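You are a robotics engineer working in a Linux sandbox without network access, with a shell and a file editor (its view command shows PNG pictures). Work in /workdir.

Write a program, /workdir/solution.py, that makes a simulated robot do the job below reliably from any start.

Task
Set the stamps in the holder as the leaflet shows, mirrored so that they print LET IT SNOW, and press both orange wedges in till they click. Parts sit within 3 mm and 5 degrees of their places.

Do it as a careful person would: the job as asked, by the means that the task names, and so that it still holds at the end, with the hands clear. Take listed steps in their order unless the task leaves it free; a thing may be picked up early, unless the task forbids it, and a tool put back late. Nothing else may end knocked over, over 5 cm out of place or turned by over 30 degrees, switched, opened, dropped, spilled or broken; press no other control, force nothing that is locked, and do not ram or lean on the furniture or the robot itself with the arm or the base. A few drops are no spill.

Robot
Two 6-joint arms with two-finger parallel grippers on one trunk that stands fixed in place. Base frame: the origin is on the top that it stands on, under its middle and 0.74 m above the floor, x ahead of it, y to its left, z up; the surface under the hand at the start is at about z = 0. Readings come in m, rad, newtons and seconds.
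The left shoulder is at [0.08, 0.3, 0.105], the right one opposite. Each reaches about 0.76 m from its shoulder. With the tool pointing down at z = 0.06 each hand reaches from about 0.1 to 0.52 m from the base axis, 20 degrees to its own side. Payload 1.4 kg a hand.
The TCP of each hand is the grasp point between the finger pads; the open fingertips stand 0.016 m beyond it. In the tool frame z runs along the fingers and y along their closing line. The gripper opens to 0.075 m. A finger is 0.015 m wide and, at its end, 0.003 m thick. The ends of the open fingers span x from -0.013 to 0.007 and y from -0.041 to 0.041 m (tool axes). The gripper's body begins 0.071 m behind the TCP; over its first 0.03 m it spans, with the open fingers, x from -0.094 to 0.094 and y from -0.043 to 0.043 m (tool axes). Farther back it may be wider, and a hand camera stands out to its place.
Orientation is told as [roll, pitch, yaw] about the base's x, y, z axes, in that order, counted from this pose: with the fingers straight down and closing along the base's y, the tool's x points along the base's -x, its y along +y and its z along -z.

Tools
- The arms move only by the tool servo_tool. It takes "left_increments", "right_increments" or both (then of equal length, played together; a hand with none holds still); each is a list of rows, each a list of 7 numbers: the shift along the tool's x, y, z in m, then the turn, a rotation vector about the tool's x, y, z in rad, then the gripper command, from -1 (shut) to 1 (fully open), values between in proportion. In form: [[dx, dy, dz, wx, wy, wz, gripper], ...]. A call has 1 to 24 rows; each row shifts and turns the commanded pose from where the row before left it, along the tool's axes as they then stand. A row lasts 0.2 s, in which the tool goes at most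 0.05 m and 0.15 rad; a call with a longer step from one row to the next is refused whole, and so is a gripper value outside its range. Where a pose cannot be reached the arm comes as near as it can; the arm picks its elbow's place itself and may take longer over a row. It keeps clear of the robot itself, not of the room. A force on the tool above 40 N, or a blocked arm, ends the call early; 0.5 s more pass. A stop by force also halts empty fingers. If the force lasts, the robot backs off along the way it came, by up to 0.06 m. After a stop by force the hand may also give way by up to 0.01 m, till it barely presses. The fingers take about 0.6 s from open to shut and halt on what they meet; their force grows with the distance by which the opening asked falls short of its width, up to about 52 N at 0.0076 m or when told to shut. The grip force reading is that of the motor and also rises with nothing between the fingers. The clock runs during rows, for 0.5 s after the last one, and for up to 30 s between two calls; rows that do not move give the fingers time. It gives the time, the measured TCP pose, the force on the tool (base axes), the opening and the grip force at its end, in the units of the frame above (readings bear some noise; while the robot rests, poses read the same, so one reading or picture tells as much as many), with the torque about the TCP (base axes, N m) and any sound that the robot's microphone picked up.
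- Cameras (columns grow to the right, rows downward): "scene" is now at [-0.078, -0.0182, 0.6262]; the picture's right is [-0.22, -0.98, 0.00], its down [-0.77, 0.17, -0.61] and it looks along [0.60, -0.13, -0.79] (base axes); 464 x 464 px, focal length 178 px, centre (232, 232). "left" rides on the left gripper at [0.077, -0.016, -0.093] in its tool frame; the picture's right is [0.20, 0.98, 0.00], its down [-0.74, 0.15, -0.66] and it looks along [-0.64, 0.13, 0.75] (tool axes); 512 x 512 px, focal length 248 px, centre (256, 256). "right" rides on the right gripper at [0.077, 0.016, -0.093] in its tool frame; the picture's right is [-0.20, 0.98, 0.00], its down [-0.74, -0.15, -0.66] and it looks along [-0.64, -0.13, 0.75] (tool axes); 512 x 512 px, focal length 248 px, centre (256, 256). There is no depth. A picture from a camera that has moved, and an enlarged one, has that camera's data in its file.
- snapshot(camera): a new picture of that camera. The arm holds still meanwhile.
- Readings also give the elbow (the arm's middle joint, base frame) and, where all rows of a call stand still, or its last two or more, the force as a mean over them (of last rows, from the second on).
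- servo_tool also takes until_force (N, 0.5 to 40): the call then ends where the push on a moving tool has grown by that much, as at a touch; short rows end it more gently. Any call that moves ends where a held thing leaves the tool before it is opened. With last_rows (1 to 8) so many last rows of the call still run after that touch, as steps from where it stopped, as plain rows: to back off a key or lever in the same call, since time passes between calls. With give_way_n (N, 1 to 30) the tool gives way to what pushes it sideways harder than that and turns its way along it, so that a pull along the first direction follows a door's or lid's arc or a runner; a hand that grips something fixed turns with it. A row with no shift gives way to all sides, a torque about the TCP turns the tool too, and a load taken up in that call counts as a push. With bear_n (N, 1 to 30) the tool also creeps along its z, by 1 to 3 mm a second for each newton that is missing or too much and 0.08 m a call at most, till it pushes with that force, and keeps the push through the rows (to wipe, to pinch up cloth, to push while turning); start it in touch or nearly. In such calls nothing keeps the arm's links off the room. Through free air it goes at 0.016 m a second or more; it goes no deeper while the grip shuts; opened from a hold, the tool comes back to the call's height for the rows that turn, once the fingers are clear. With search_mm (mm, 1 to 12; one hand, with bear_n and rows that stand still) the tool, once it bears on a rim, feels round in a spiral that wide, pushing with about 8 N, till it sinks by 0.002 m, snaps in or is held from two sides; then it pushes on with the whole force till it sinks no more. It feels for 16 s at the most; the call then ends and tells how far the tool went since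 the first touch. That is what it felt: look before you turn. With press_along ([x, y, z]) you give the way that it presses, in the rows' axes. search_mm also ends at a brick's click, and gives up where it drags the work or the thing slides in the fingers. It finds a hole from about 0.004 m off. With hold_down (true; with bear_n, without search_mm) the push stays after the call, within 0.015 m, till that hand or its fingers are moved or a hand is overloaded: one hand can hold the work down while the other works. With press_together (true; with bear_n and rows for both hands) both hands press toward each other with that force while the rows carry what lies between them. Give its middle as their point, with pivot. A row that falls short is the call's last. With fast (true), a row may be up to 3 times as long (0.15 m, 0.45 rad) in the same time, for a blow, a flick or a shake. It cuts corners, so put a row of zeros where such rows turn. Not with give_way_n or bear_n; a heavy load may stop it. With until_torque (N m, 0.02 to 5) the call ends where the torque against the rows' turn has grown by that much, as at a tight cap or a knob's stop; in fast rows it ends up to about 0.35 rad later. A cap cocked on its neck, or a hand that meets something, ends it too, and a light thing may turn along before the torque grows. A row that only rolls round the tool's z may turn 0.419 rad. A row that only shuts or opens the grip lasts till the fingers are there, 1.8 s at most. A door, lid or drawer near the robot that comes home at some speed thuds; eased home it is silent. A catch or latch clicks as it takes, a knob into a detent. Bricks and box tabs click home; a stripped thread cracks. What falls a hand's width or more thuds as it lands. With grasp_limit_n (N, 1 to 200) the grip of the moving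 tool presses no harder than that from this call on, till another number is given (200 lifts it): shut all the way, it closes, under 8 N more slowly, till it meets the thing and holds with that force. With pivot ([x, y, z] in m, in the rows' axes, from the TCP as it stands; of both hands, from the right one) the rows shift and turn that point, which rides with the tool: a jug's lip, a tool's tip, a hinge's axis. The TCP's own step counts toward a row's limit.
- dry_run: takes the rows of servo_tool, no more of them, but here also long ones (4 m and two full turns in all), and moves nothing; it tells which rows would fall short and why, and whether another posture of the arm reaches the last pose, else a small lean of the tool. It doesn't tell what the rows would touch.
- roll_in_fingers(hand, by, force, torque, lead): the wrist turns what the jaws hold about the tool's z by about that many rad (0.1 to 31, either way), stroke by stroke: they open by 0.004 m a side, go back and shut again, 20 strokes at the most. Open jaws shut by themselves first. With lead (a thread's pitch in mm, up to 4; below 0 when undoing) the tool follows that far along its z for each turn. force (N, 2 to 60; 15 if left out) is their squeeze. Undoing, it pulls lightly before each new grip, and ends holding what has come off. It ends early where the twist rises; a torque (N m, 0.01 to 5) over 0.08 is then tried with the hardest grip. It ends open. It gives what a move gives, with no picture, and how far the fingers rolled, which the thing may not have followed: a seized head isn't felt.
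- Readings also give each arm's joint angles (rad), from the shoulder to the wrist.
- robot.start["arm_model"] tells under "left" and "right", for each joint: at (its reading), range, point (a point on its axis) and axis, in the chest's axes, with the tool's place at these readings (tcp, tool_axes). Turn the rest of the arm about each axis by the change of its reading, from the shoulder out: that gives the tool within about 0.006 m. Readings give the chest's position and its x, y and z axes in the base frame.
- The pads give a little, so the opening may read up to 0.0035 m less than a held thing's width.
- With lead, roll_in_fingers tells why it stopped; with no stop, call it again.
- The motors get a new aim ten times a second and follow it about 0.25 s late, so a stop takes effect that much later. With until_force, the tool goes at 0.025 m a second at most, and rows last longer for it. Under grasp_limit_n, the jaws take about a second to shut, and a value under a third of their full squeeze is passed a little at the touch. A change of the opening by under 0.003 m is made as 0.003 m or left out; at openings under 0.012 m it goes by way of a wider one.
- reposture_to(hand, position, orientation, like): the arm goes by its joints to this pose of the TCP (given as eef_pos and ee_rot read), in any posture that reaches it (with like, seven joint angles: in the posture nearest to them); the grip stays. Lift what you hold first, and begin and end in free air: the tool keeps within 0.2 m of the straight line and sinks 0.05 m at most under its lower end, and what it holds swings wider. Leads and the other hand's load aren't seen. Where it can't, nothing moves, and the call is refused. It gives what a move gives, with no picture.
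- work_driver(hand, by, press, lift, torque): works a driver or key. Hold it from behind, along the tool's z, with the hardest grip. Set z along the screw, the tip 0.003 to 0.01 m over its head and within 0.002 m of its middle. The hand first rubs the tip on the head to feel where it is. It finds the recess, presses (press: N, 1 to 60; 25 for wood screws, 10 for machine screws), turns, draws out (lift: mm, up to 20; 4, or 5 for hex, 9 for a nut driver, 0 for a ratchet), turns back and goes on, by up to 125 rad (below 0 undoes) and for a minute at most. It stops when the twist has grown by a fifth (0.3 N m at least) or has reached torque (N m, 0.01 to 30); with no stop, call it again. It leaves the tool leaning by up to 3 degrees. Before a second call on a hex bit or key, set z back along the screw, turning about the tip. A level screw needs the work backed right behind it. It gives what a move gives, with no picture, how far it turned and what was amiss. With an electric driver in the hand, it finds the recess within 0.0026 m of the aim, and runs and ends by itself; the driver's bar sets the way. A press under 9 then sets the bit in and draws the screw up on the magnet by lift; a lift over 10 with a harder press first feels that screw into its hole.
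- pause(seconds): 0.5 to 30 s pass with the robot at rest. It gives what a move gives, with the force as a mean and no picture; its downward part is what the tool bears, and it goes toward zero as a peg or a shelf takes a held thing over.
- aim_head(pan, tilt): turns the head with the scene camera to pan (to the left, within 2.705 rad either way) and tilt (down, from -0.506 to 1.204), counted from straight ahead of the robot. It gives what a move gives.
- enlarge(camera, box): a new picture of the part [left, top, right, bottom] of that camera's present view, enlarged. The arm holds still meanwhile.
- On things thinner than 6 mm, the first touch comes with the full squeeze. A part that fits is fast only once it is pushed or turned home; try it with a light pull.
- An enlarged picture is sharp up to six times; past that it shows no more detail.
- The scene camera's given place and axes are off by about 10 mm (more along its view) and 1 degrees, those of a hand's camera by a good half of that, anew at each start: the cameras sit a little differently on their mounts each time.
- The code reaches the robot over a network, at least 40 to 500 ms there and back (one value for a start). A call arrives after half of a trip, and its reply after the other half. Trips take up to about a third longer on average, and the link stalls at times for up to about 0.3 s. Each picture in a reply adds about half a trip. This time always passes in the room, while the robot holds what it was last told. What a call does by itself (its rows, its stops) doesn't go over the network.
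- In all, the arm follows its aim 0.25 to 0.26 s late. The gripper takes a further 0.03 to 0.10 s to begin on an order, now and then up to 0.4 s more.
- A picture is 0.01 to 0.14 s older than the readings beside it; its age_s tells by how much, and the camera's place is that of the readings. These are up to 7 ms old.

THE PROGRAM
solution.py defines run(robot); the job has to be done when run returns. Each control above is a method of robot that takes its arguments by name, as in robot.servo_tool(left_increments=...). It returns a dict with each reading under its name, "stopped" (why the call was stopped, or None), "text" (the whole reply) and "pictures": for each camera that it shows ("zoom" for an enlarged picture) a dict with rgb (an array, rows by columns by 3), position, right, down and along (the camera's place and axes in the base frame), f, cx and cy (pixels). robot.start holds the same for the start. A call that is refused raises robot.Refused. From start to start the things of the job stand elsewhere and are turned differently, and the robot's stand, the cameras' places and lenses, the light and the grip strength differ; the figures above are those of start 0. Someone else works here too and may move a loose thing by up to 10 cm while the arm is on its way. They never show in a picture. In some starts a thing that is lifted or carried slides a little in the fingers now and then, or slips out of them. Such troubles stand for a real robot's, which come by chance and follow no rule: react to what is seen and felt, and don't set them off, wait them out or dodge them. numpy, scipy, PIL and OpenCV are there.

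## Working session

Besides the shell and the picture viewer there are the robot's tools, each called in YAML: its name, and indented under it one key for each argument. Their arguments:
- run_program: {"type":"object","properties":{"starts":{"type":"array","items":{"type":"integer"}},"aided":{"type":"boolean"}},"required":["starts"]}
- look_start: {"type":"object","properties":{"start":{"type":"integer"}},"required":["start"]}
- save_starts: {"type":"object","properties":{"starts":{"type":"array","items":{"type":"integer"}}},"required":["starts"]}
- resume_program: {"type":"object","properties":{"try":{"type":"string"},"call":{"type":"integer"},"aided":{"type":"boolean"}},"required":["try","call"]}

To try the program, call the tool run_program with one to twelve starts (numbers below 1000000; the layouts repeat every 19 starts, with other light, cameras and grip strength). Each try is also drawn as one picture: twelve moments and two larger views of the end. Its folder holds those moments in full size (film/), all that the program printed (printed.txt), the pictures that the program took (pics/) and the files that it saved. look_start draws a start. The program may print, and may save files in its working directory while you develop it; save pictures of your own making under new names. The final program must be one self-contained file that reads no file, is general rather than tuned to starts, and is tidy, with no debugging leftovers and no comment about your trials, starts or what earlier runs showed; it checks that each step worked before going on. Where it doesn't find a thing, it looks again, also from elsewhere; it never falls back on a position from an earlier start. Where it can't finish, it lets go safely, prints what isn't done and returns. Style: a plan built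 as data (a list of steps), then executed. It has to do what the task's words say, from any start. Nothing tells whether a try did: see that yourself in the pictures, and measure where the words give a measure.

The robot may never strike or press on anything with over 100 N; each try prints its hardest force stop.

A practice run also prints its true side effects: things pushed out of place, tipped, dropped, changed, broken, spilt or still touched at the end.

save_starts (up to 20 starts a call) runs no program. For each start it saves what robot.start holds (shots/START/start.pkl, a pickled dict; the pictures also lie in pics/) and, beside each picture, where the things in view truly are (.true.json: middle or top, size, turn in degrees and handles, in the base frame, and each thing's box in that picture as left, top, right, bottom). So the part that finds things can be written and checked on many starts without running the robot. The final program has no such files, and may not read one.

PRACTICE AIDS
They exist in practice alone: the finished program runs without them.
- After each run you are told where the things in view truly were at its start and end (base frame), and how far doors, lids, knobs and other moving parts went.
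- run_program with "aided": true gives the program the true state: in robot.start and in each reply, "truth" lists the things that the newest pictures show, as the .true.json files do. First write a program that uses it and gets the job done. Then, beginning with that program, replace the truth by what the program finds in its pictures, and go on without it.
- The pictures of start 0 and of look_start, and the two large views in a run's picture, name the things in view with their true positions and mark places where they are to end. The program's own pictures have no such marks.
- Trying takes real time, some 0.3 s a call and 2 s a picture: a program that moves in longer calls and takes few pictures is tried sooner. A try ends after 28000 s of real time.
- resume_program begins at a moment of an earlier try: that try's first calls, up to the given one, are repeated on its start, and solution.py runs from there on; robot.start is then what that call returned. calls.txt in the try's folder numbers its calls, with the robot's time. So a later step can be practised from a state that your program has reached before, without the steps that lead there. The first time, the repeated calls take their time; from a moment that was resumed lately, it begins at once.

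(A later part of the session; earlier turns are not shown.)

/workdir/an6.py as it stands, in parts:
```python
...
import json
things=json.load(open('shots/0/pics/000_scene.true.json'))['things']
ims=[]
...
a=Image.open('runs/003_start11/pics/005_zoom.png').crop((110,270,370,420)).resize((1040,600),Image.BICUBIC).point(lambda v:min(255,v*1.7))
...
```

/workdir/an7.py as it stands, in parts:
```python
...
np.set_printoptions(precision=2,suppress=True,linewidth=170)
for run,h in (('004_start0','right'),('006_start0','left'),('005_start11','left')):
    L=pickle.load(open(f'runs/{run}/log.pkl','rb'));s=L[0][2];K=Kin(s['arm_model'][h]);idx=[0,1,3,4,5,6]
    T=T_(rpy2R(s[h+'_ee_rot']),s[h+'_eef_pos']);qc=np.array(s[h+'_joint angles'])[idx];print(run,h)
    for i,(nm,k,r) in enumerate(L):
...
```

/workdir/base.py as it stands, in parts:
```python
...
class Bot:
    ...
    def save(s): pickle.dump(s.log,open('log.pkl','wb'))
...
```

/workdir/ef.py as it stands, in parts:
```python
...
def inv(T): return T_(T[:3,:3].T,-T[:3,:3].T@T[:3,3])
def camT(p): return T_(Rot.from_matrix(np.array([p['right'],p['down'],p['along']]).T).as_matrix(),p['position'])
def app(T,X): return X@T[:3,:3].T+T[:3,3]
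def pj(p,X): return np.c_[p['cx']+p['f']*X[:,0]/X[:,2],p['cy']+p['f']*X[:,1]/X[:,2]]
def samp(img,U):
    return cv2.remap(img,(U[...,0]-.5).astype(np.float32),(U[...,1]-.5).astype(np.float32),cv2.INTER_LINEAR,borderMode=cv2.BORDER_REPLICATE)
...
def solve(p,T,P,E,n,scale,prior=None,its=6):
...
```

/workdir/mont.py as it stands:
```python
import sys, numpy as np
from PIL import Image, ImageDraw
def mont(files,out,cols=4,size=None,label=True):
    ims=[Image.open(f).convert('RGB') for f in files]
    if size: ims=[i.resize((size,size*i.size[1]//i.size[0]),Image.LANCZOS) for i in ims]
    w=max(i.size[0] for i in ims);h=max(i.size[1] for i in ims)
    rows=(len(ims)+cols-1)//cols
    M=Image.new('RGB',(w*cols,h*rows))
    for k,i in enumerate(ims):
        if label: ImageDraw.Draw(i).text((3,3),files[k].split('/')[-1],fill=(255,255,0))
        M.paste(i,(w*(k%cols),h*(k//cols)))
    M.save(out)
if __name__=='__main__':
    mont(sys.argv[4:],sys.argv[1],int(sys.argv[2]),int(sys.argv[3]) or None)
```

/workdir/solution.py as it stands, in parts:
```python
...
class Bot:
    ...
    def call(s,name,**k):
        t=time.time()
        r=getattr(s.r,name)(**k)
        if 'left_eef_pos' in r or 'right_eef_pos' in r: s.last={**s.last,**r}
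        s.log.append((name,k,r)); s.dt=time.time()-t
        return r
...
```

View /workdir/pics/a.png

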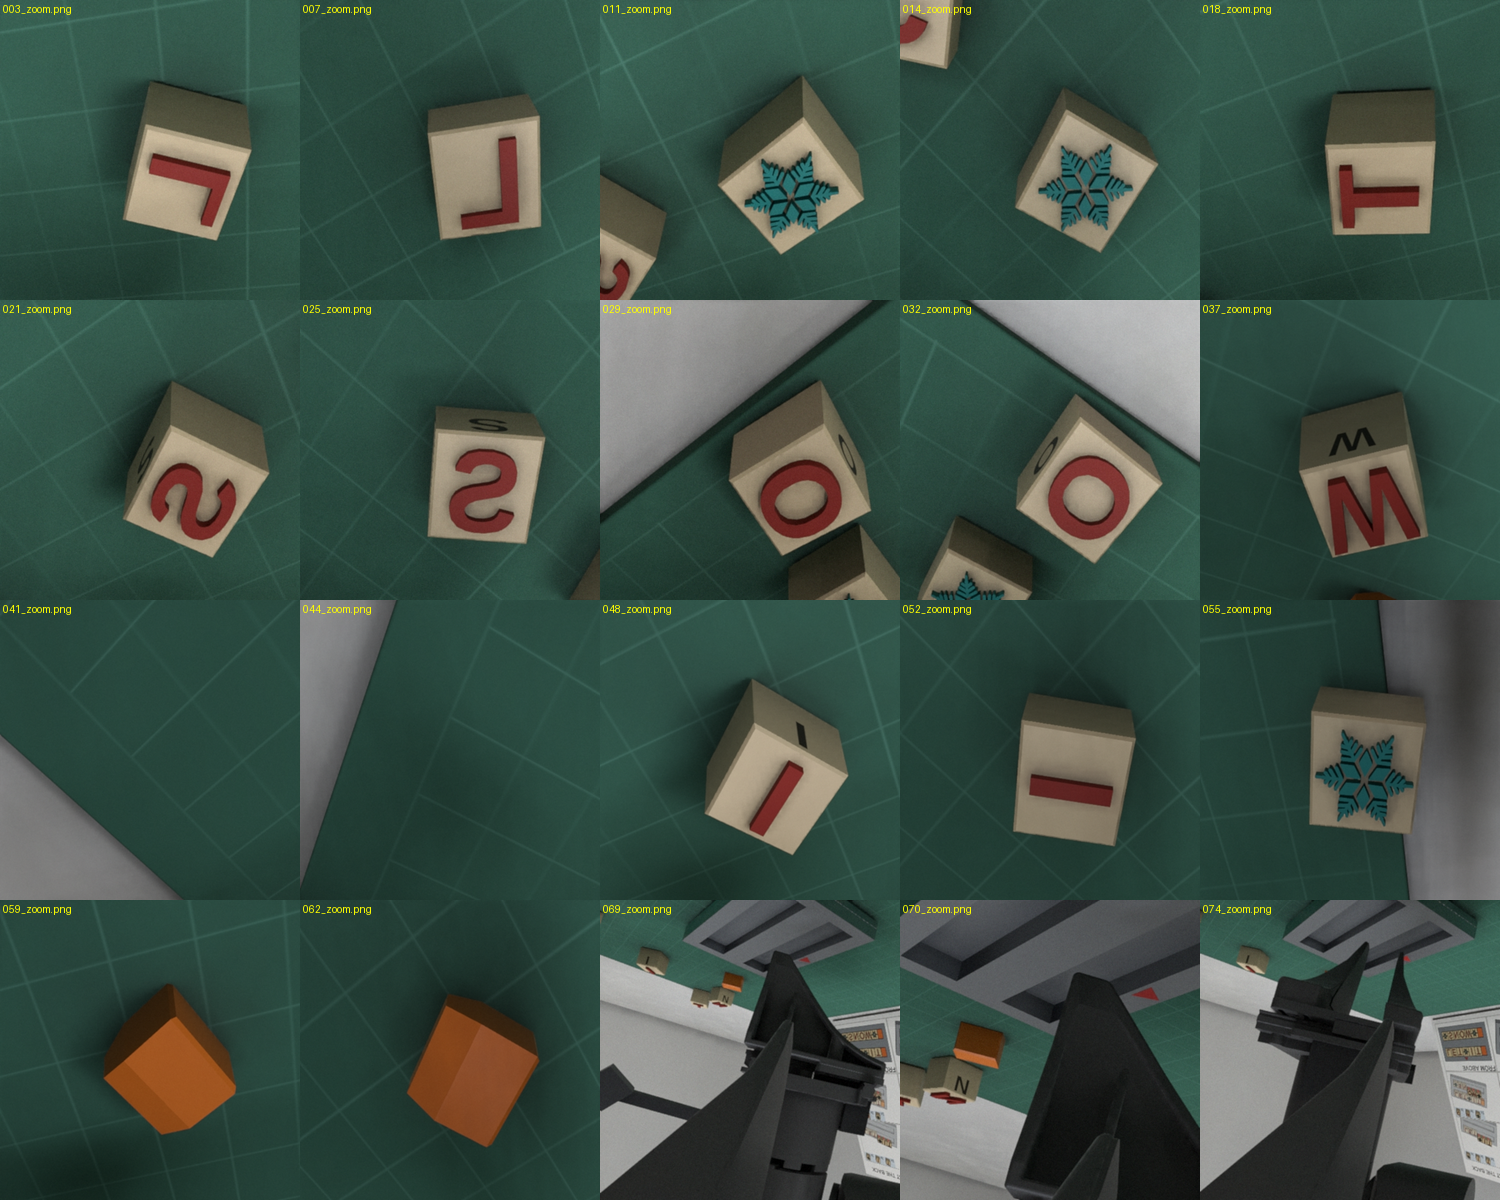

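View /workdir/pics/b.png

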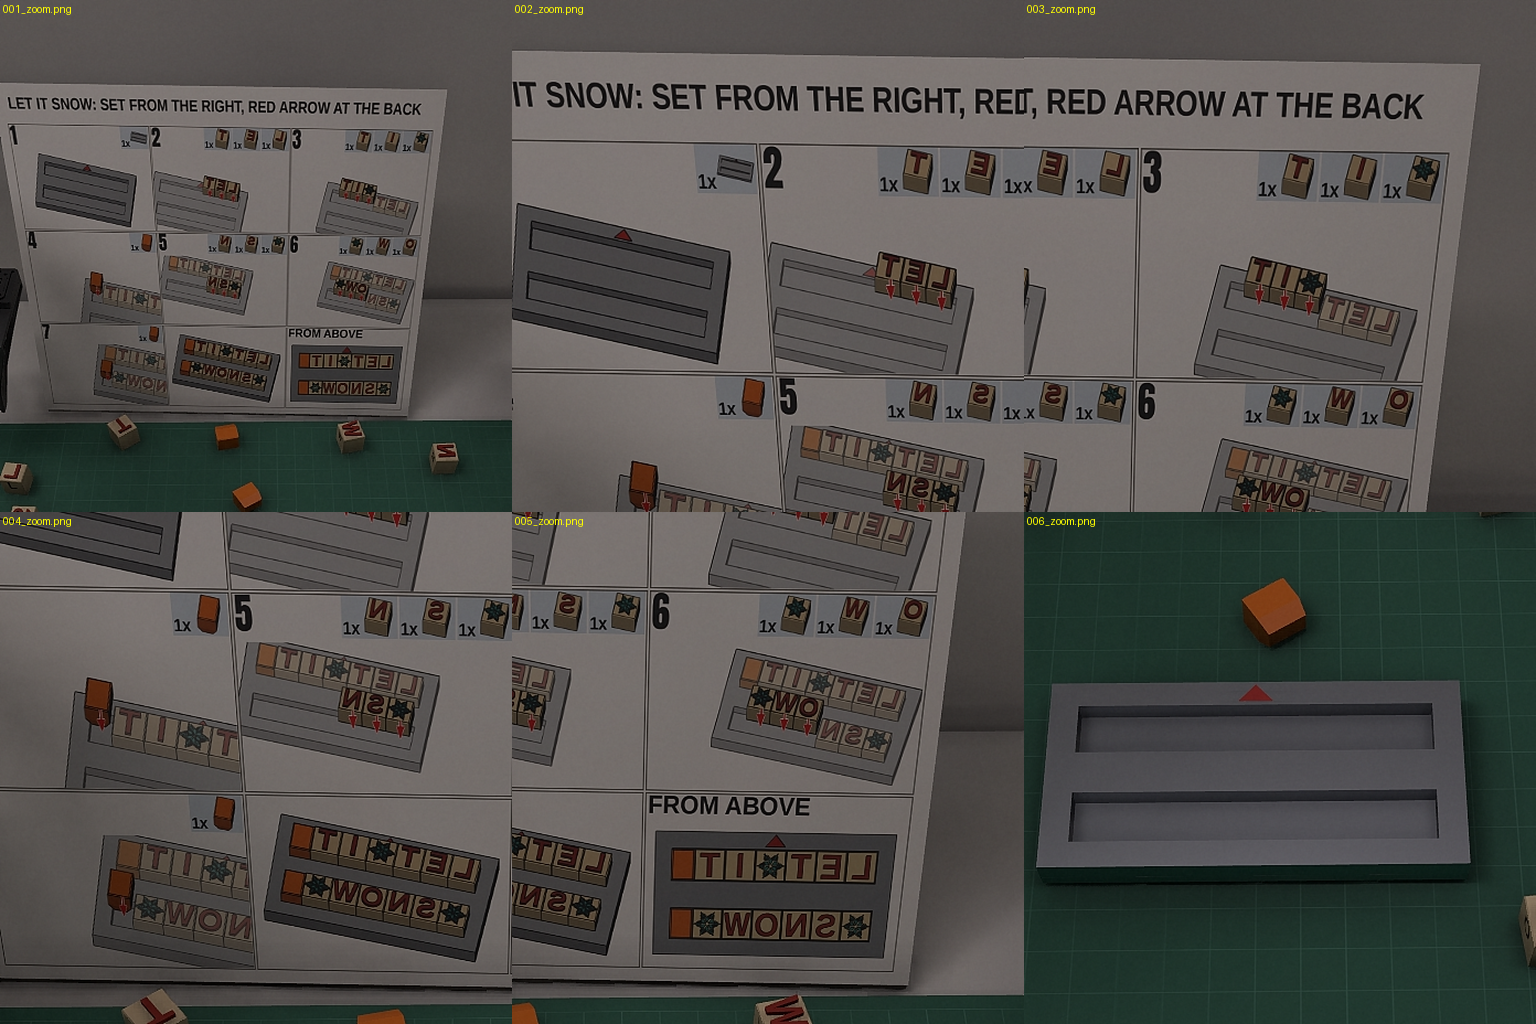

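```bash
cd /workdir && python3 - <<'E'
import json,pickle,numpy as np,glob
for s in range(19):
    th={}
    for f in glob.glob(f'shots/{s}/pics/*.true.json'):
        for t in json.load(open(f))['things']: th[(t['name'],tuple(t['centre']))]=t
    th=list(th.values())
    B=[t for t in th if 'board' in t['name']][0]['centre']
    P=[t for t in th if ('stamp' in t['name'] or 'wedge' in t['name']) and 'holder' not in t['name']]
    odd=[(t['name'].replace('letter ','').replace(' stamp','').replace('locking ','').replace('snowflake peg','*'),t['centre'],t['tilt']) for t in P if (t['tilt']!=(90 if 'wedge' in t['name'] else 0)) or t['centre'][2]<0.0165 or abs(t['centre'][0]-B[0])>.17 or abs(t['centre'][1]-B[1])>.34]
    d=pickle.load(open(f'shots/{s}/start.pkl','rb'))
    print(s,B[:2],len(P),'maxdx %.3f'%max(t['centre'][0]-B[0] for t in P),odd, d['arm_model']['left']['point'][0], d['chest position'], set(t['name'] for t in th if t not in P)-{'green project board','stamp holder','snowflake t-shirt'})
E
python3 an2.py | grep -E "off|rms"; python3 an6.py >/dev/null; python3 -c "
from PIL import Image
Image.open('/workdir/pics/a.png').crop((0,0,1500,600)).save('/workdir/pics/a.png')"
```

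```text
0 [0.345, -0.12] 13 maxdx 0.138 [] [0.06, 0.3, -0.0409] [0.0, -0.0, 0.105] set()
1 [0.345, -0.17] 13 maxdx 0.144 [('i', [0.228, -0.527, 0.012], 90), ('*', [0.12, 0.074, 0.013], 0)] [0.06, 0.3, -0.0409] [0.0001, -0.0, 0.105] set()
2 [0.345, -0.12] 13 maxdx 0.147 [('*', [0.148, 0.165, 0.012], 90)] [0.06, 0.3, -0.0409] [-0.0001, -0.0, 0.1049] set()
3 [0.345, -0.07] 14 maxdx 0.141 [] [0.06, 0.3, -0.0409] [-0.0, -0.0002, 0.1051] set()
 off [ 0.44 -1.08  1.75 -1.55 -0.43 -1.06] cam [-3.48 -5.6  -0.84] [ 0.54 -0.39 -0.3 ] comp deg/Nm [ 0.    0.08 -0.15  0.58  0.6   0.02] [1.44 0.85 4.75]
 rms [0.61 0.64 0.76 0.21 0.3  0.14]
 off [-0.99 -0.03  1.    1.02  0.12  2.62] cam [-6.04  0.23  1.33] [ 0.38 -0.35 -0.03] comp deg/Nm [ 0.    0.06  0.02  0.58  0.59 -0.2 ] [ -0.01   0.91 -16.83]
 rms [0.84 0.93 0.87 0.16 0.21 0.19]
 off [-1.24  1.29 -2.25  2.23  1.52 -0.6 ] cam [-8.85 -4.25  9.58] [0.4  0.3  0.54] comp deg/Nm [-0.   -0.04  0.51  0.53  0.23 -0.21] [-3.89  4.44 17.07]
 rms [1.18 0.63 0.88 0.16 0.28 0.15]Traceback (most recent call last):
  File "<stdin>", line 7, in <module>
IndexError: list index out of range
```

View /workdir/pics/a.png

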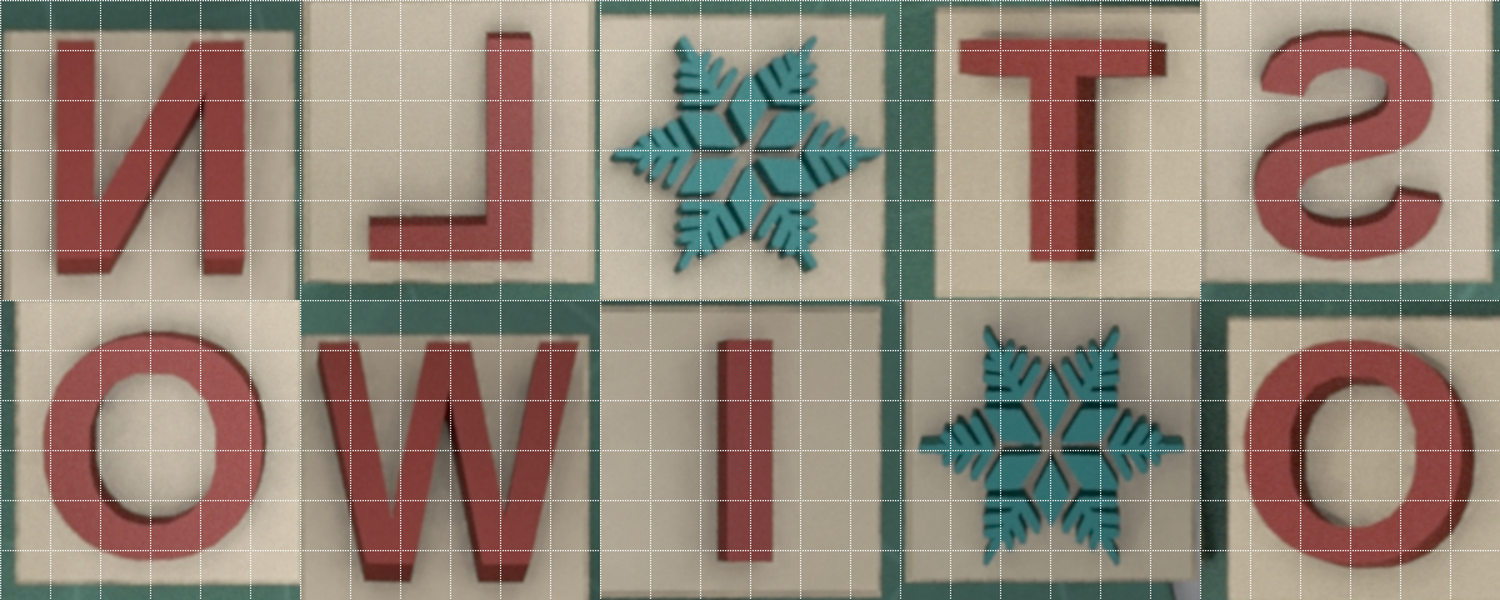

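```bash
cd /workdir && python3 - <<'E'
import json,pickle,numpy as np,glob
for s in range(19):
    th={}
    for f in glob.glob(f'shots/{s}/pics/*.true.json'):
        for t in json.load(open(f))['things']: th[(t['name'],tuple(t['centre']))]=t
    th=list(th.values())
    B=np.add([t for t in th if 'holder' in t['name']][0]['centre'],[.04,0,0]).round(3)
    P=[t for t in th if ('stamp' in t['name'] or 'wedge' in t['name']) and 'holder' not in t['name']]
    odd=[(t['name'].replace('letter ','').replace(' stamp','').replace('locking ','').replace('snowflake peg','*'),*t['centre'],t['tilt']) for t in P if (t['tilt']!=(90 if 'wedge' in t['name'] else 0)) or t['centre'][2]<0.0165 or abs(t['centre'][0]-B[0])>.17 or abs(t['centre'][1]-B[1])>.34]
    print(s,B[:2],len(P),'%.3f'%max(t['centre'][0]-B[0] for t in P),*odd)
E
python3 mont.py pics/a.png 5 300 shots/{1,2,3,4,5,6,7,8,9,10,12,13,14,16,18}/pics/000_scene.png
```

```text
0 [ 0.345 -0.12 ] 13 0.138
1 [ 0.345 -0.17 ] 13 0.144 ('i', 0.228, -0.527, 0.012, 90) ('*', 0.12, 0.074, 0.013, 0)
2 [ 0.345 -0.12 ] 13 0.147 ('*', 0.148, 0.165, 0.012, 90)Traceback (most recent call last):
  File "<stdin>", line 7, in <module>
IndexError: list index out of range
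```

View /workdir/pics/a.png

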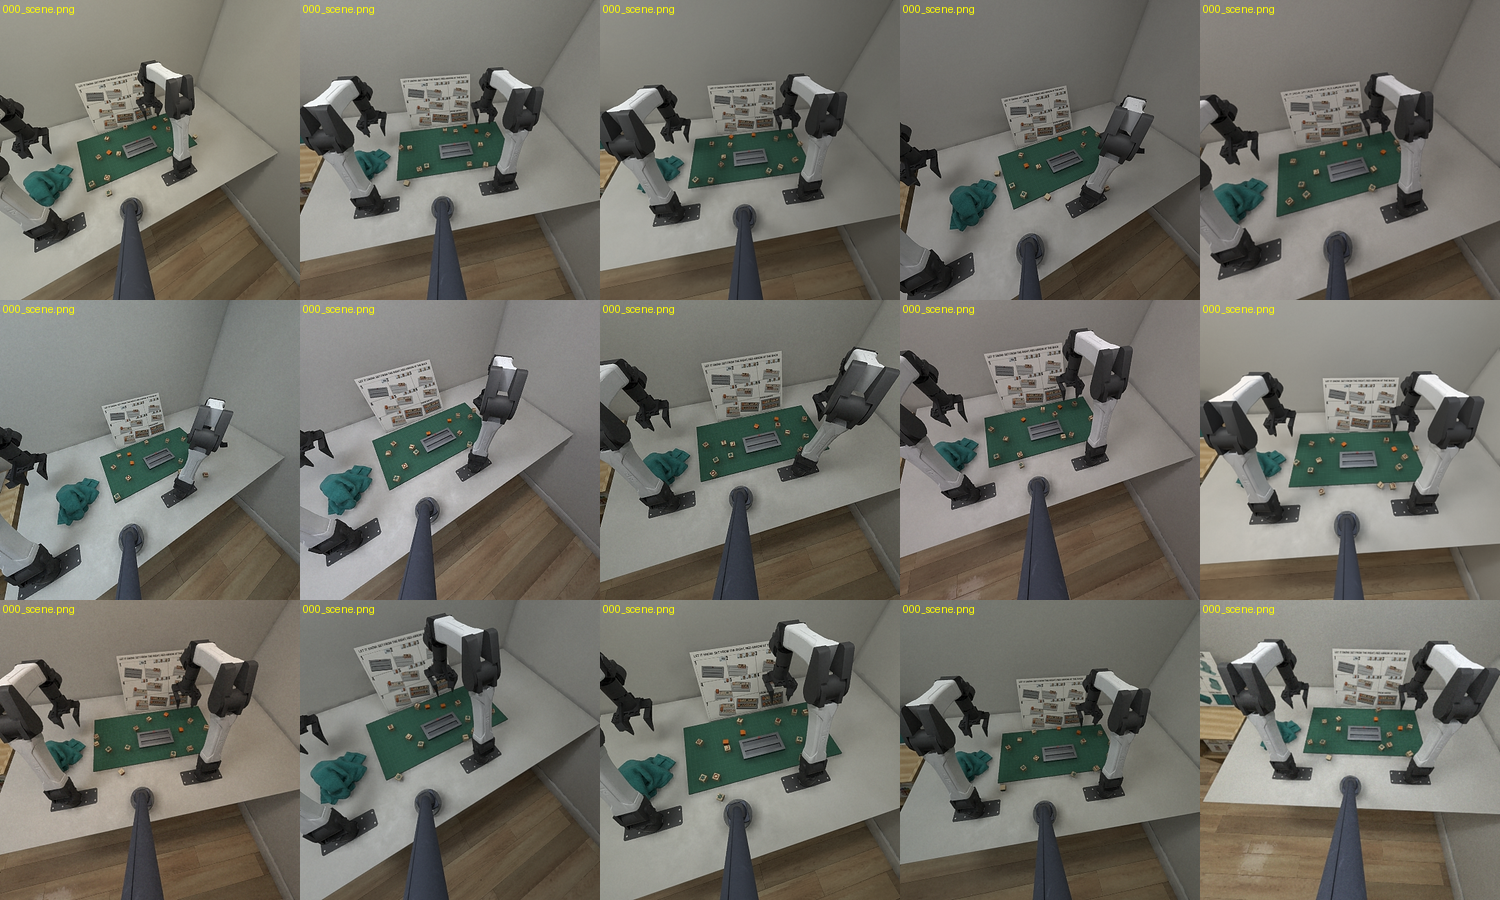

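```bash
cd /workdir && python3 - <<'E'
import json,pickle,numpy as np,glob
from collections import Counter
for s in range(19):
    th={}
    for f in glob.glob(f'shots/{s}/pics/*.true.json'):
        for t in json.load(open(f))['things']: th[(t['name'],tuple(t['centre']))]=t
    th=list(th.values())
    P=[t for t in th if 'size' in t and max(t['size'])<.03]
    O=[t for t in th if t not in P]
    odd=[(t['name'].replace('letter ','').replace(' stamp','').replace('locking ','').replace('snowflake peg','*'),*t['centre'],t['tilt']) for t in P if (t['tilt']!=(90 if 'wedge' in t['name'] else 0)) or t['centre'][2]<0.0165]
    print(s,len(P),'%.3f'%max(t['centre'][0] for t in P),[(t['name'][-6:],*t['centre'][:2]) for t in O],*odd)
E
```

```text
0 13 0.483 [('-shirt', 0.283, 0.379), (' board', 0.345, -0.12), ('holder', 0.305, -0.12)]
1 13 0.489 [('-shirt', 0.283, 0.329), (' board', 0.345, -0.17), ('holder', 0.305, -0.17)] ('i', 0.228, -0.527, 0.012, 90) ('*', 0.12, 0.074, 0.013, 0)
2 13 0.492 [('-shirt', 0.283, 0.379), (' board', 0.345, -0.12), ('holder', 0.305, -0.12)] ('*', 0.148, 0.165, 0.012, 90)
3 14 0.486 [('-shirt', 0.283, 0.429), (' board', 0.345, -0.07)]
4 14 0.476 [('-shirt', 0.283, 0.179), ('holder', 0.305, -0.32)] ('i', 0.07, -0.424, 0.013, 0) ('s', 0.391, 0.046, 0.012, 90) ('o', 0.156, -0.142, 0.012, 90) ('*', 0.14, -0.429, 0.013, 0)
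5 13 0.477 [('-shirt', 0.283, 0.379), (' board', 0.345, -0.12), ('holder', 0.305, -0.12)]
6 14 0.472 [('-shirt', 0.283, 0.179), ('holder', 0.305, -0.32)] ('e', 0.07, -0.496, 0.013, 0) ('i', 0.156, -0.382, 0.013, 0) ('*', 0.148, -0.498, 0.012, 90)
7 14 0.412 [('-shirt', 0.283, 0.279), ('holder', 0.305, -0.22)] ('i', 0.151, -0.422, 0.012, 90)
8 14 0.388 [('-shirt', 0.233, 0.329), ('holder', 0.255, -0.17)]
9 13 0.461 [('-shirt', 0.283, 0.379), (' board', 0.345, -0.12), ('holder', 0.305, -0.12)] ('*', 0.136, 0.057, 0.013, 0)
10 14 0.443 [('-shirt', 0.283, 0.429), (' board', 0.345, -0.07)] ('e', 0.151, -0.222, 0.013, 0) ('i', 0.159, -0.164, 0.017, 17) ('o', 0.143, 0.11, 0.013, 0)
11 14 0.438 [('-shirt', 0.233, 0.529), ('eaflet', 0.577, 0.044)] ('e', 0.11, -0.043, 0.017, 25) ('i', 0.022, -0.151, 0.013, 0)
12 13 0.465 [('-shirt', 0.283, 0.379), (' board', 0.345, -0.12), ('holder', 0.305, -0.12)] ('o', 0.144, 0.081, 0.012, 90)
13 13 0.482 [('-shirt', 0.283, 0.28), (' board', 0.345, -0.22), ('holder', 0.305, -0.22)] ('*', 0.158, 0.067, 0.017, 24)
14 12 0.417 [('-shirt', 0.233, 0.329), (' board', 0.295, -0.17), ('eaflet', 0.57, -0.17), ('holder', 0.255, -0.17)] ('*', 0.08, 0.051, 0.013, 0)
15 14 0.488 [('-shirt', 0.283, 0.379), (' board', 0.345, -0.12)] ('e', 0.124, -0.248, 0.013, 0)
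16 13 0.501 [('-shirt', 0.283, 0.379), (' board', 0.345, -0.12), ('holder', 0.305, -0.12)] ('*', 0.142, 0.189, 0.012, 90) ('*', 0.163, -0.17, 0.018, 20)
17 13 0.433 [('-shirt', 0.283, 0.379), (' board', 0.345, -0.12), ('holder', 0.305, -0.12)] ('*', 0.149, 0.154, 0.012, 90)
18 14 0.490 [('-shirt', 0.283, 0.429), (' board', 0.345, -0.07)] ('*', 0.146, 0.12, 0.012, 90)
```

```bash
cd /workdir && df -h . | tail -1 && python3 - <<'E'
import pickle,numpy as np,cv2
from ef import *
# ortho views near the bases and the pole from several starts
out=[]
for s in (4,10,14):
    p=pickle.load(open(f'shots/{s}/start.pkl','rb'))['pictures']['scene']
    xs,ys=np.mgrid[0.25:-0.15:-0.001,0.7:-0.7:-0.001]
    U=pj(p,app(inv(camT(p)),np.c_[xs.ravel(),ys.ravel(),0*xs.ravel()])).reshape(*xs.shape,2)
    im=samp(p['rgb'],U).copy()
    im[::50,::3]=255; im[::3,::50]=255
    out.append(im)
cv2.imwrite('pics/a.png',np.vstack(out)[...,::-1])
E
```

```text
/dev/vda        252G  1.7G   80G   3% /
```

View /workdir/pics/a.png

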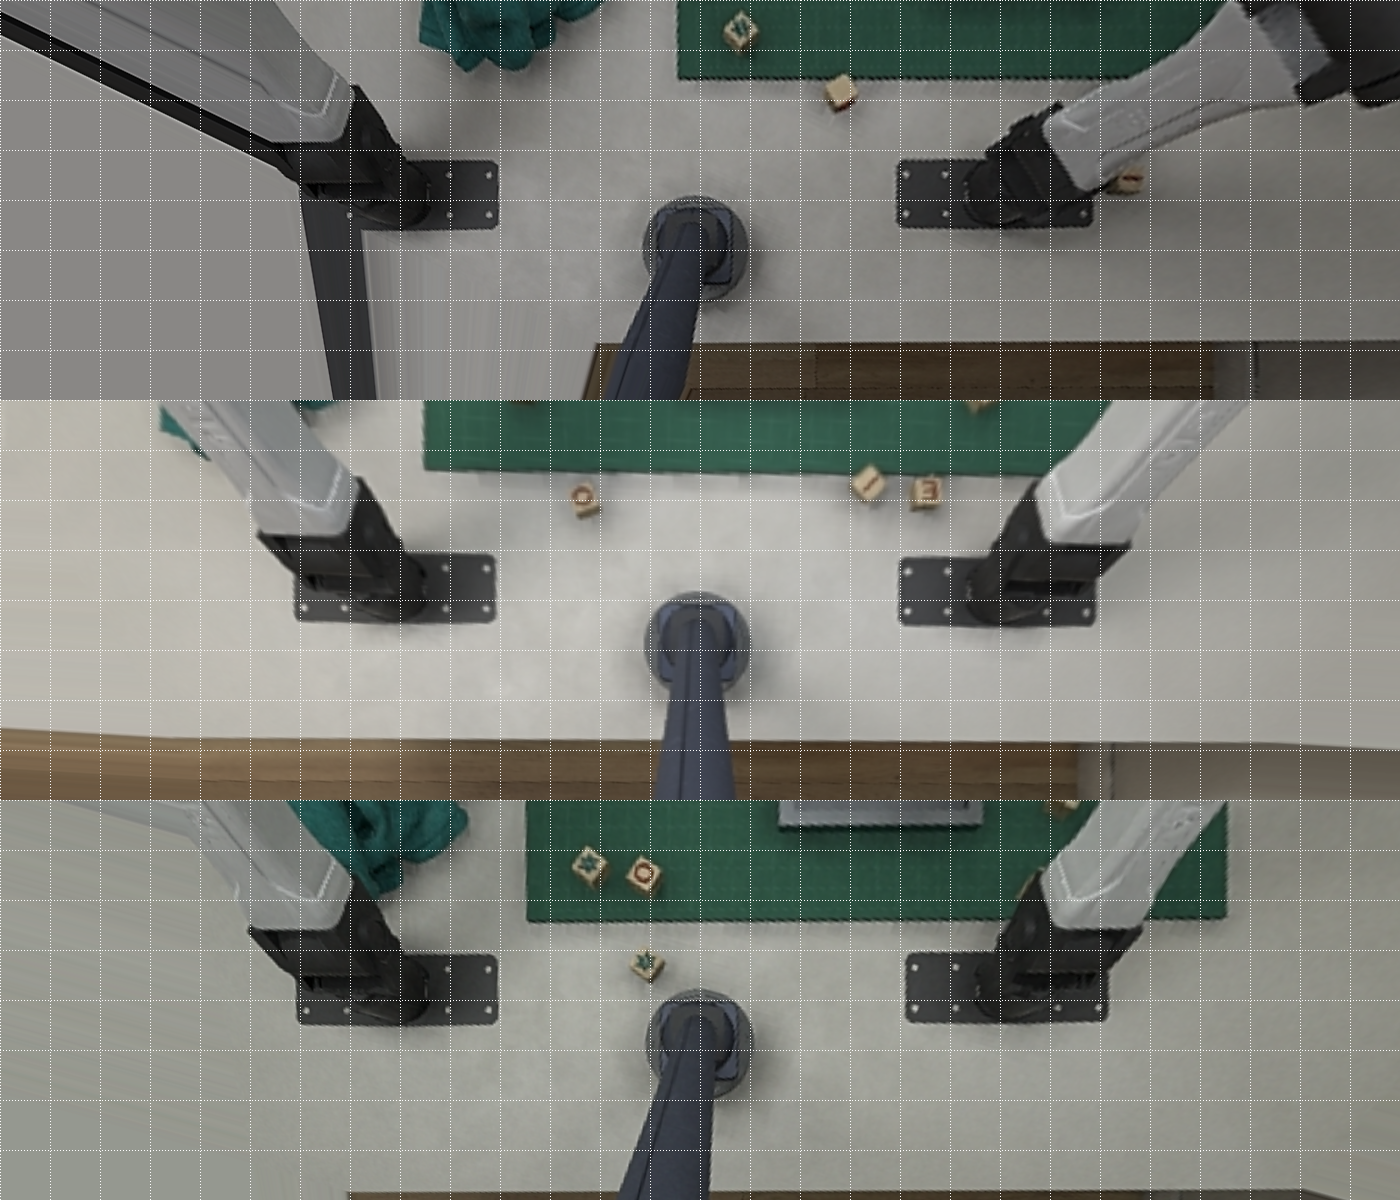

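```bash
mkdir -p /workdir/src && cd /workdir/src && cat > a_core.py <<'E'
"""Set the stamps for LET IT SNOW in their holder and lock both rows with the wedges.

The arms are first calibrated by looking at the holder.  Every part is then found and read,
turned or handed over by way of a free spot where one grip cannot do it, and set under the
hand camera.  Poses are 4 x 4 matrices in metres.  The holder's frame lies in the middle of
its top, with x toward the red arrow and y to the left; a part that is set has the same axes.
"""
import cv2
import numpy as np
from scipy.ndimage import gaussian_filter1d
from scipy.spatial import ConvexHull, cKDTree
from scipy.spatial.transform import Rotation

MM, DEG = 1e-3, np.pi / 180
X, Y, Z = range(3)

# The leaflet's rows, back one first, each from the right end; * is a snowflake.
ROWS = ("LET*IT", "*SNOW*")
WEDGE = "wedge"

BOARD_HALF, BOARD_TOP = (170 * MM, 340 * MM), 8 * MM
HOLDER_HALF, HOLDER_TOP = (48 * MM, 95 * MM), 27 * MM
SLOT_X, SLOT_HALF, SLOT_DEPTH = (22.8 * MM, -22.8 * MM), (12.4 * MM, 81.35 * MM), 10 * MM
STAMP_SIDE, RELIEF = 24 * MM, 2.5 * MM
LEAFLET_SLOPE, LEAFLET_TOP, SHIRT_TOP = 2.0, 0.27, 0.11


class Trouble(Exception):
    """A step could not be done."""


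# ---------------------------------------------------------------------------- geometry

def turn(axis, angle):
    angle = np.asarray(angle, float)
    i, j = (axis + 1) % 3, (axis + 2) % 3
    pose = np.zeros(angle.shape + (4, 4)) + np.eye(4)
    pose[..., i, i] = pose[..., j, j] = np.cos(angle)
    pose[..., j, i], pose[..., i, j] = np.sin(angle), -np.sin(angle)
    return pose


def shift(x, y=None, z=None):
    by = np.asarray(x, float) if y is None else vectors(x, y, z)
    pose = np.zeros(by.shape[:-1] + (4, 4)) + np.eye(4)
    pose[..., :3, 3] = by
    return pose


def vectors(*parts):
    return np.stack(np.broadcast_arrays(*parts), -1).astype(float)


def twist(step):
    """The pose for a shift and a rotation vector."""
    step = np.asarray(step, float)
    pose = shift(step[..., :3])
    rotation = Rotation.from_rotvec(step[..., 3:].reshape(-1, 3)).as_matrix()
    pose[..., :3, :3] = rotation.reshape(step.shape[:-1] + (3, 3))
    return pose


def step_between(a, b):
    """The shift and rotation vector, in a's axes, that lead from pose a to pose b."""
    pose = np.linalg.inv(a) @ b
    rotation = Rotation.from_matrix(pose[..., :3, :3].reshape(-1, 3, 3)).as_rotvec()
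    return np.concatenate([pose[..., :3, 3], rotation.reshape(pose.shape[:-2] + (3,))], -1)


def apart(a, b):
    """Distance and angle between poses."""
    step = step_between(a, b)
    return norm(step[..., :3]), norm(step[..., 3:])


def carry(pose, points):
    return points @ np.swapaxes(pose[..., :3, :3], -1, -2) + pose[..., None, :3, 3]


def at(pose):
    return pose[..., :3, 3]


def moved_to(pose, point):
    return shift(point - at(pose)) @ pose


def norm(v):
    return np.linalg.norm(v, axis=-1)


def unit(v):
    return v / np.maximum(norm(v), 1e-12)[..., None]


def grid(*axes):
    return vectors(*np.meshgrid(*axes, indexing="ij")).reshape(-1, len(axes))


def rectangle(half_x, half_y, z=0.0):
    return vectors(np.array([1, 1, -1, -1]) * half_x, np.array([-1, 1, 1, -1]) * half_y, z)


def polyline(corners, spacing):
    """Evenly spaced points along a line through the corners."""
    corners = np.asarray(corners, float)
    run = np.r_[0, np.cumsum(norm(np.diff(corners, axis=0)))]
    where = np.linspace(0, run[-1], int(run[-1] / spacing) + 2)
    return vectors(*(np.interp(where, run, column) for column in corners.T))


def disc(radius):
    return cv2.getStructuringElement(cv2.MORPH_ELLIPSE, (2 * int(radius) + 1,) * 2)


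DOWN = turn(Y, np.pi)
FACES = np.array([np.eye(4), turn(X, np.pi / 2), turn(X, -np.pi / 2),
                  turn(Y, np.pi / 2), turn(Y, -np.pi / 2), turn(X, np.pi)]).round()
CUBE_TURNS = (FACES[:, None] @ turn(Z, np.arange(4) * np.pi / 2)).round().reshape(24, 4, 4)
HALF_TURNS = CUBE_TURNS[[0, 2]]


def nearest(poses, other):
    """Of some poses, the one that is turned most like another."""
    return poses[np.argmax((poses[:, :3, :3] * other[:3, :3]).sum((1, 2)))]


def level(pose):
    """The pose with the axis that is most nearly upright set upright."""
    up = pose[:3, np.argmax(abs(pose[Z, :3]))]
    axis = np.cross(up * np.sign(up[Z]), [0, 0, 1])
    lean = unit(axis) * np.arcsin(min(norm(axis), 1))
    return moved_to(twist(np.r_[0, 0, 0, lean]) @ pose, at(pose))


# ---------------------------------------------------------------------------- the arms

def reported_camera(picture):
    pose = shift(picture["position"])
    axes = np.array([picture[axis] for axis in ("right", "down", "along")]).T
    pose[:3, :3] = Rotation.from_matrix(axes).as_matrix()
    return pose


def reported_tool(readings, side):
    roll, pitch, yaw = readings[side + "_ee_rot"]
    return shift(readings[side + "_eef_pos"]) @ turn(Z, yaw) @ turn(Y, pitch) @ turn(X, roll) @ DOWN


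class Arm:
    """Kinematics of one arm, with the errors that set its true pose apart from its readings."""

    SHOULDER, LINKS, BEND = (0.02, 0.105), np.array([0.264, 0.2522, 0.074]), 0.2402
    TIP = shift(0.0436, 0, 0.1664)
    # Errors: six joint offsets, four joints' sag per N m of load, the camera's seat on its mount.
    USUAL = np.r_[[0] * 6, np.array([0, 0, 0.58, 0.58]) * DEG, [0] * 6]
    SPREAD = np.r_[[1.6 * DEG] * 6, np.array([0.08, 0.12, 0.12, 0.12]) * DEG, [6 * MM] * 3, [0.5 * DEG] * 3]

    def __init__(self, side, start):
        model = start["arm_model"][side]
        self.side = side
        self.base = np.array(model["point"][0][:2])
        self.outward = np.sign(self.base[Y])
        self.limits = np.delete(model["range"], 2, 0).T
        self.mount = np.linalg.inv(reported_tool(start, side)) @ reported_camera(start["pictures"][side])
        self.errors = self.USUAL.copy()
        self.home = np.array([self.outward * 125 * DEG, 0.0, 1.35, 1.4, np.pi / 2, 0])

    def chain(self, joints):
        """The radii of shoulder, elbow, forearm's end and wrist, and the wrist's two frames."""
        swing, lift, bend, pitch, roll, spin = np.moveaxis(joints, -1, 0)
        lean = vectors(0, lift, lift + bend - self.BEND, lift + bend + pitch)
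        radii = self.SHOULDER[0] + np.cumsum(np.r_[0, self.LINKS] * np.sin(lean), -1)
        height = self.SHOULDER[1] + np.cos(lean[..., 1:]) @ self.LINKS
        wrist = (shift(*self.base, 0) @ turn(Z, swing) @ shift(radii[..., 3], 0, height)
                 @ turn(Y, lean[..., 3] - np.pi))
        return radii, wrist, wrist @ turn(X, np.pi / 2 - roll) @ DOWN @ turn(Z, spin) @ self.TIP

    def forward(self, joints):
        return self.chain(joints)[2]

    def inverse(self, tool):
        """Joint angles for tool poses; not a number where the arm is too short."""
        flange = tool @ np.linalg.inv(DOWN @ self.TIP)
        x, y = np.moveaxis(at(flange)[..., :2] - self.base, -1, 0)
        swing = np.arctan2(y, x)
        hand = turn(Z, -swing) @ flange
        lean = np.pi + np.arctan2(hand[..., 0, 2], hand[..., 2, 2])
        upper, fore, last = self.LINKS
        out = np.hypot(x, y) - self.SHOULDER[0] - last * np.sin(lean)
        up = at(flange)[..., Z] - self.SHOULDER[1] - last * np.cos(lean)
        with np.errstate(invalid="ignore"):
            bend = np.arccos((out ** 2 + up ** 2 - upper ** 2 - fore ** 2) / (2 * upper * fore))
        lift = np.arctan2(out, up) - np.arctan2(fore * np.sin(bend), upper + fore * np.cos(bend))
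        bend = bend + self.BEND
        return vectors(swing, lift, bend, lean - lift - bend, np.arccos(np.clip(hand[..., 1, 2], -1, 1)),
                       -np.arctan2(hand[..., 1, 0], hand[..., 1, 1]))

    def misreading(self, joints, errors):
        """How far the joints truly stand from their readings."""
        radii, wrist, tool = self.chain(joints)
        hand = at(tool) - 0.11 * tool[..., :3, Z]
        along = vectors(np.cos(joints[..., 0]), np.sin(joints[..., 0]))
        weights = [(12, radii[..., :2].mean(-1)), (10, radii[..., 1:3].mean(-1)), (4, radii[..., 3]),
                   (9, ((hand[..., :2] - self.base) * along).sum(-1))]
        loads = [sum(weight * (radius - radii[..., i]) for weight, radius in weights[i:]) for i in range(3)]
        loads.append((np.cross(hand - at(wrist), [0, 0, 9]) * wrist[..., :3, X]).sum(-1))
        sag = errors[..., 6:10] * vectors(*loads)
        return errors[..., :6] + vectors(0, *np.moveaxis(sag, -1, 0), 0)

    def tool(self, joints, errors=None):
        return self.forward(joints + self.misreading(joints, self.errors if errors is None else errors))

    def eye(self, errors=None):
        """The camera's pose in the tool's frame."""
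        return self.mount @ twist((self.errors if errors is None else errors)[..., 10:])

    def joints_for(self, tool):
        """The readings at which the tool truly has this pose."""
        true = self.inverse(tool)
        return true - self.misreading(true - self.errors[:6], self.errors)

    def slack(self, joints):
        """How far the joints stay inside their ranges; negative where they do not."""
        room = np.minimum(joints - self.limits[0], self.limits[1] - joints).min(-1)
        return np.nan_to_num(np.minimum(room, joints[..., 2] - self.BEND - 0.3), nan=-1.0)

    def shape(self, opening):
        """Points on the hand in the tool's frame: those of the fingertips, and all the others."""
        tips, bulk = [], []
        for z, back, thick in FINGER:
            xs = np.linspace(back, 7.5, int((7.5 - back) / (5 if z > -10 else 12)) + 2)
            ys = np.outer([-1, 1], opening / MM / 2 + np.array([0, thick])).ravel()
            (tips if z > -10 else bulk).append(grid(xs, ys, [z]) * MM)
        bulk.append(grid(np.linspace(-97, 10, 8), np.linspace(-50, 50, 7), [-58]) * MM)
        bulk.append(grid([-97, -45, 10], [-50, 0, 50], [-80, -105]) * MM)
        bulk.append(grid([-85, -44, 0], [-40, 0, 40], [-140, -190]) * MM)
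        bulk.append(carry(self.mount, grid([-20, 0, 20], [-20, 0, 20], [-28, 2]) * MM))
        return np.vstack(tips), np.vstack(bulk)


# A finger's sections in mm: z, the x of its back edge, its thickness.
FINGER = ((16, -11, 3), (12, -13, 4), (8, -15, 5), (4, -17, 6.5), (-4, -23, 9), (-12, -29, 12),
          (-20, -36, 16), (-29, -46, 25), (-38, -56, 28), (-45, -70, 28), (-52, -96, 28))
FINGERTIP = np.array([6.0, 1.5, 16.0]) * MM


class Calibration:
    """A Kalman filter over both arms' errors and the holder's place on the board."""

    def __init__(self, arms, holder):
        self.arms = arms
        place = [holder[X, 3], holder[Y, 3], np.arctan2(holder[Y, X], holder[X, X])]
        self.state = np.r_[Arm.USUAL, Arm.USUAL, place]
        self.cover = np.diag(np.r_[Arm.SPREAD, Arm.SPREAD, 15 * MM, 15 * MM, 1.2 * DEG] ** 2)

    def holder(self, state=None):
        x, y, yaw = np.moveaxis((self.state if state is None else state)[..., -3:], -1, 0)
        return shift(x, y, HOLDER_TOP) @ turn(Z, yaw)

    def errors(self, arm, state):
        first = self.arms.index(arm) * len(Arm.USUAL)
        return state[..., first:first + len(Arm.USUAL)]

    def update(self, misfit):
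        """Take in a sighting, given as its misfit in standard deviations; refuse an unlikely one."""
        state = self.state
        for _ in range(3):
            values = misfit(state + np.vstack([0 * state, 1e-6 * np.eye(len(state))]))
            slope = (values[1:] - values[0]).T / 1e-6
            surprise = values[0] + slope @ (self.state - state)
            trust = np.linalg.inv(slope @ self.cover @ slope.T + np.eye(len(surprise)))
            gain = self.cover @ slope.T @ trust
            state = self.state - gain @ surprise
        dbg("update", surprise @ trust @ surprise, surprise)
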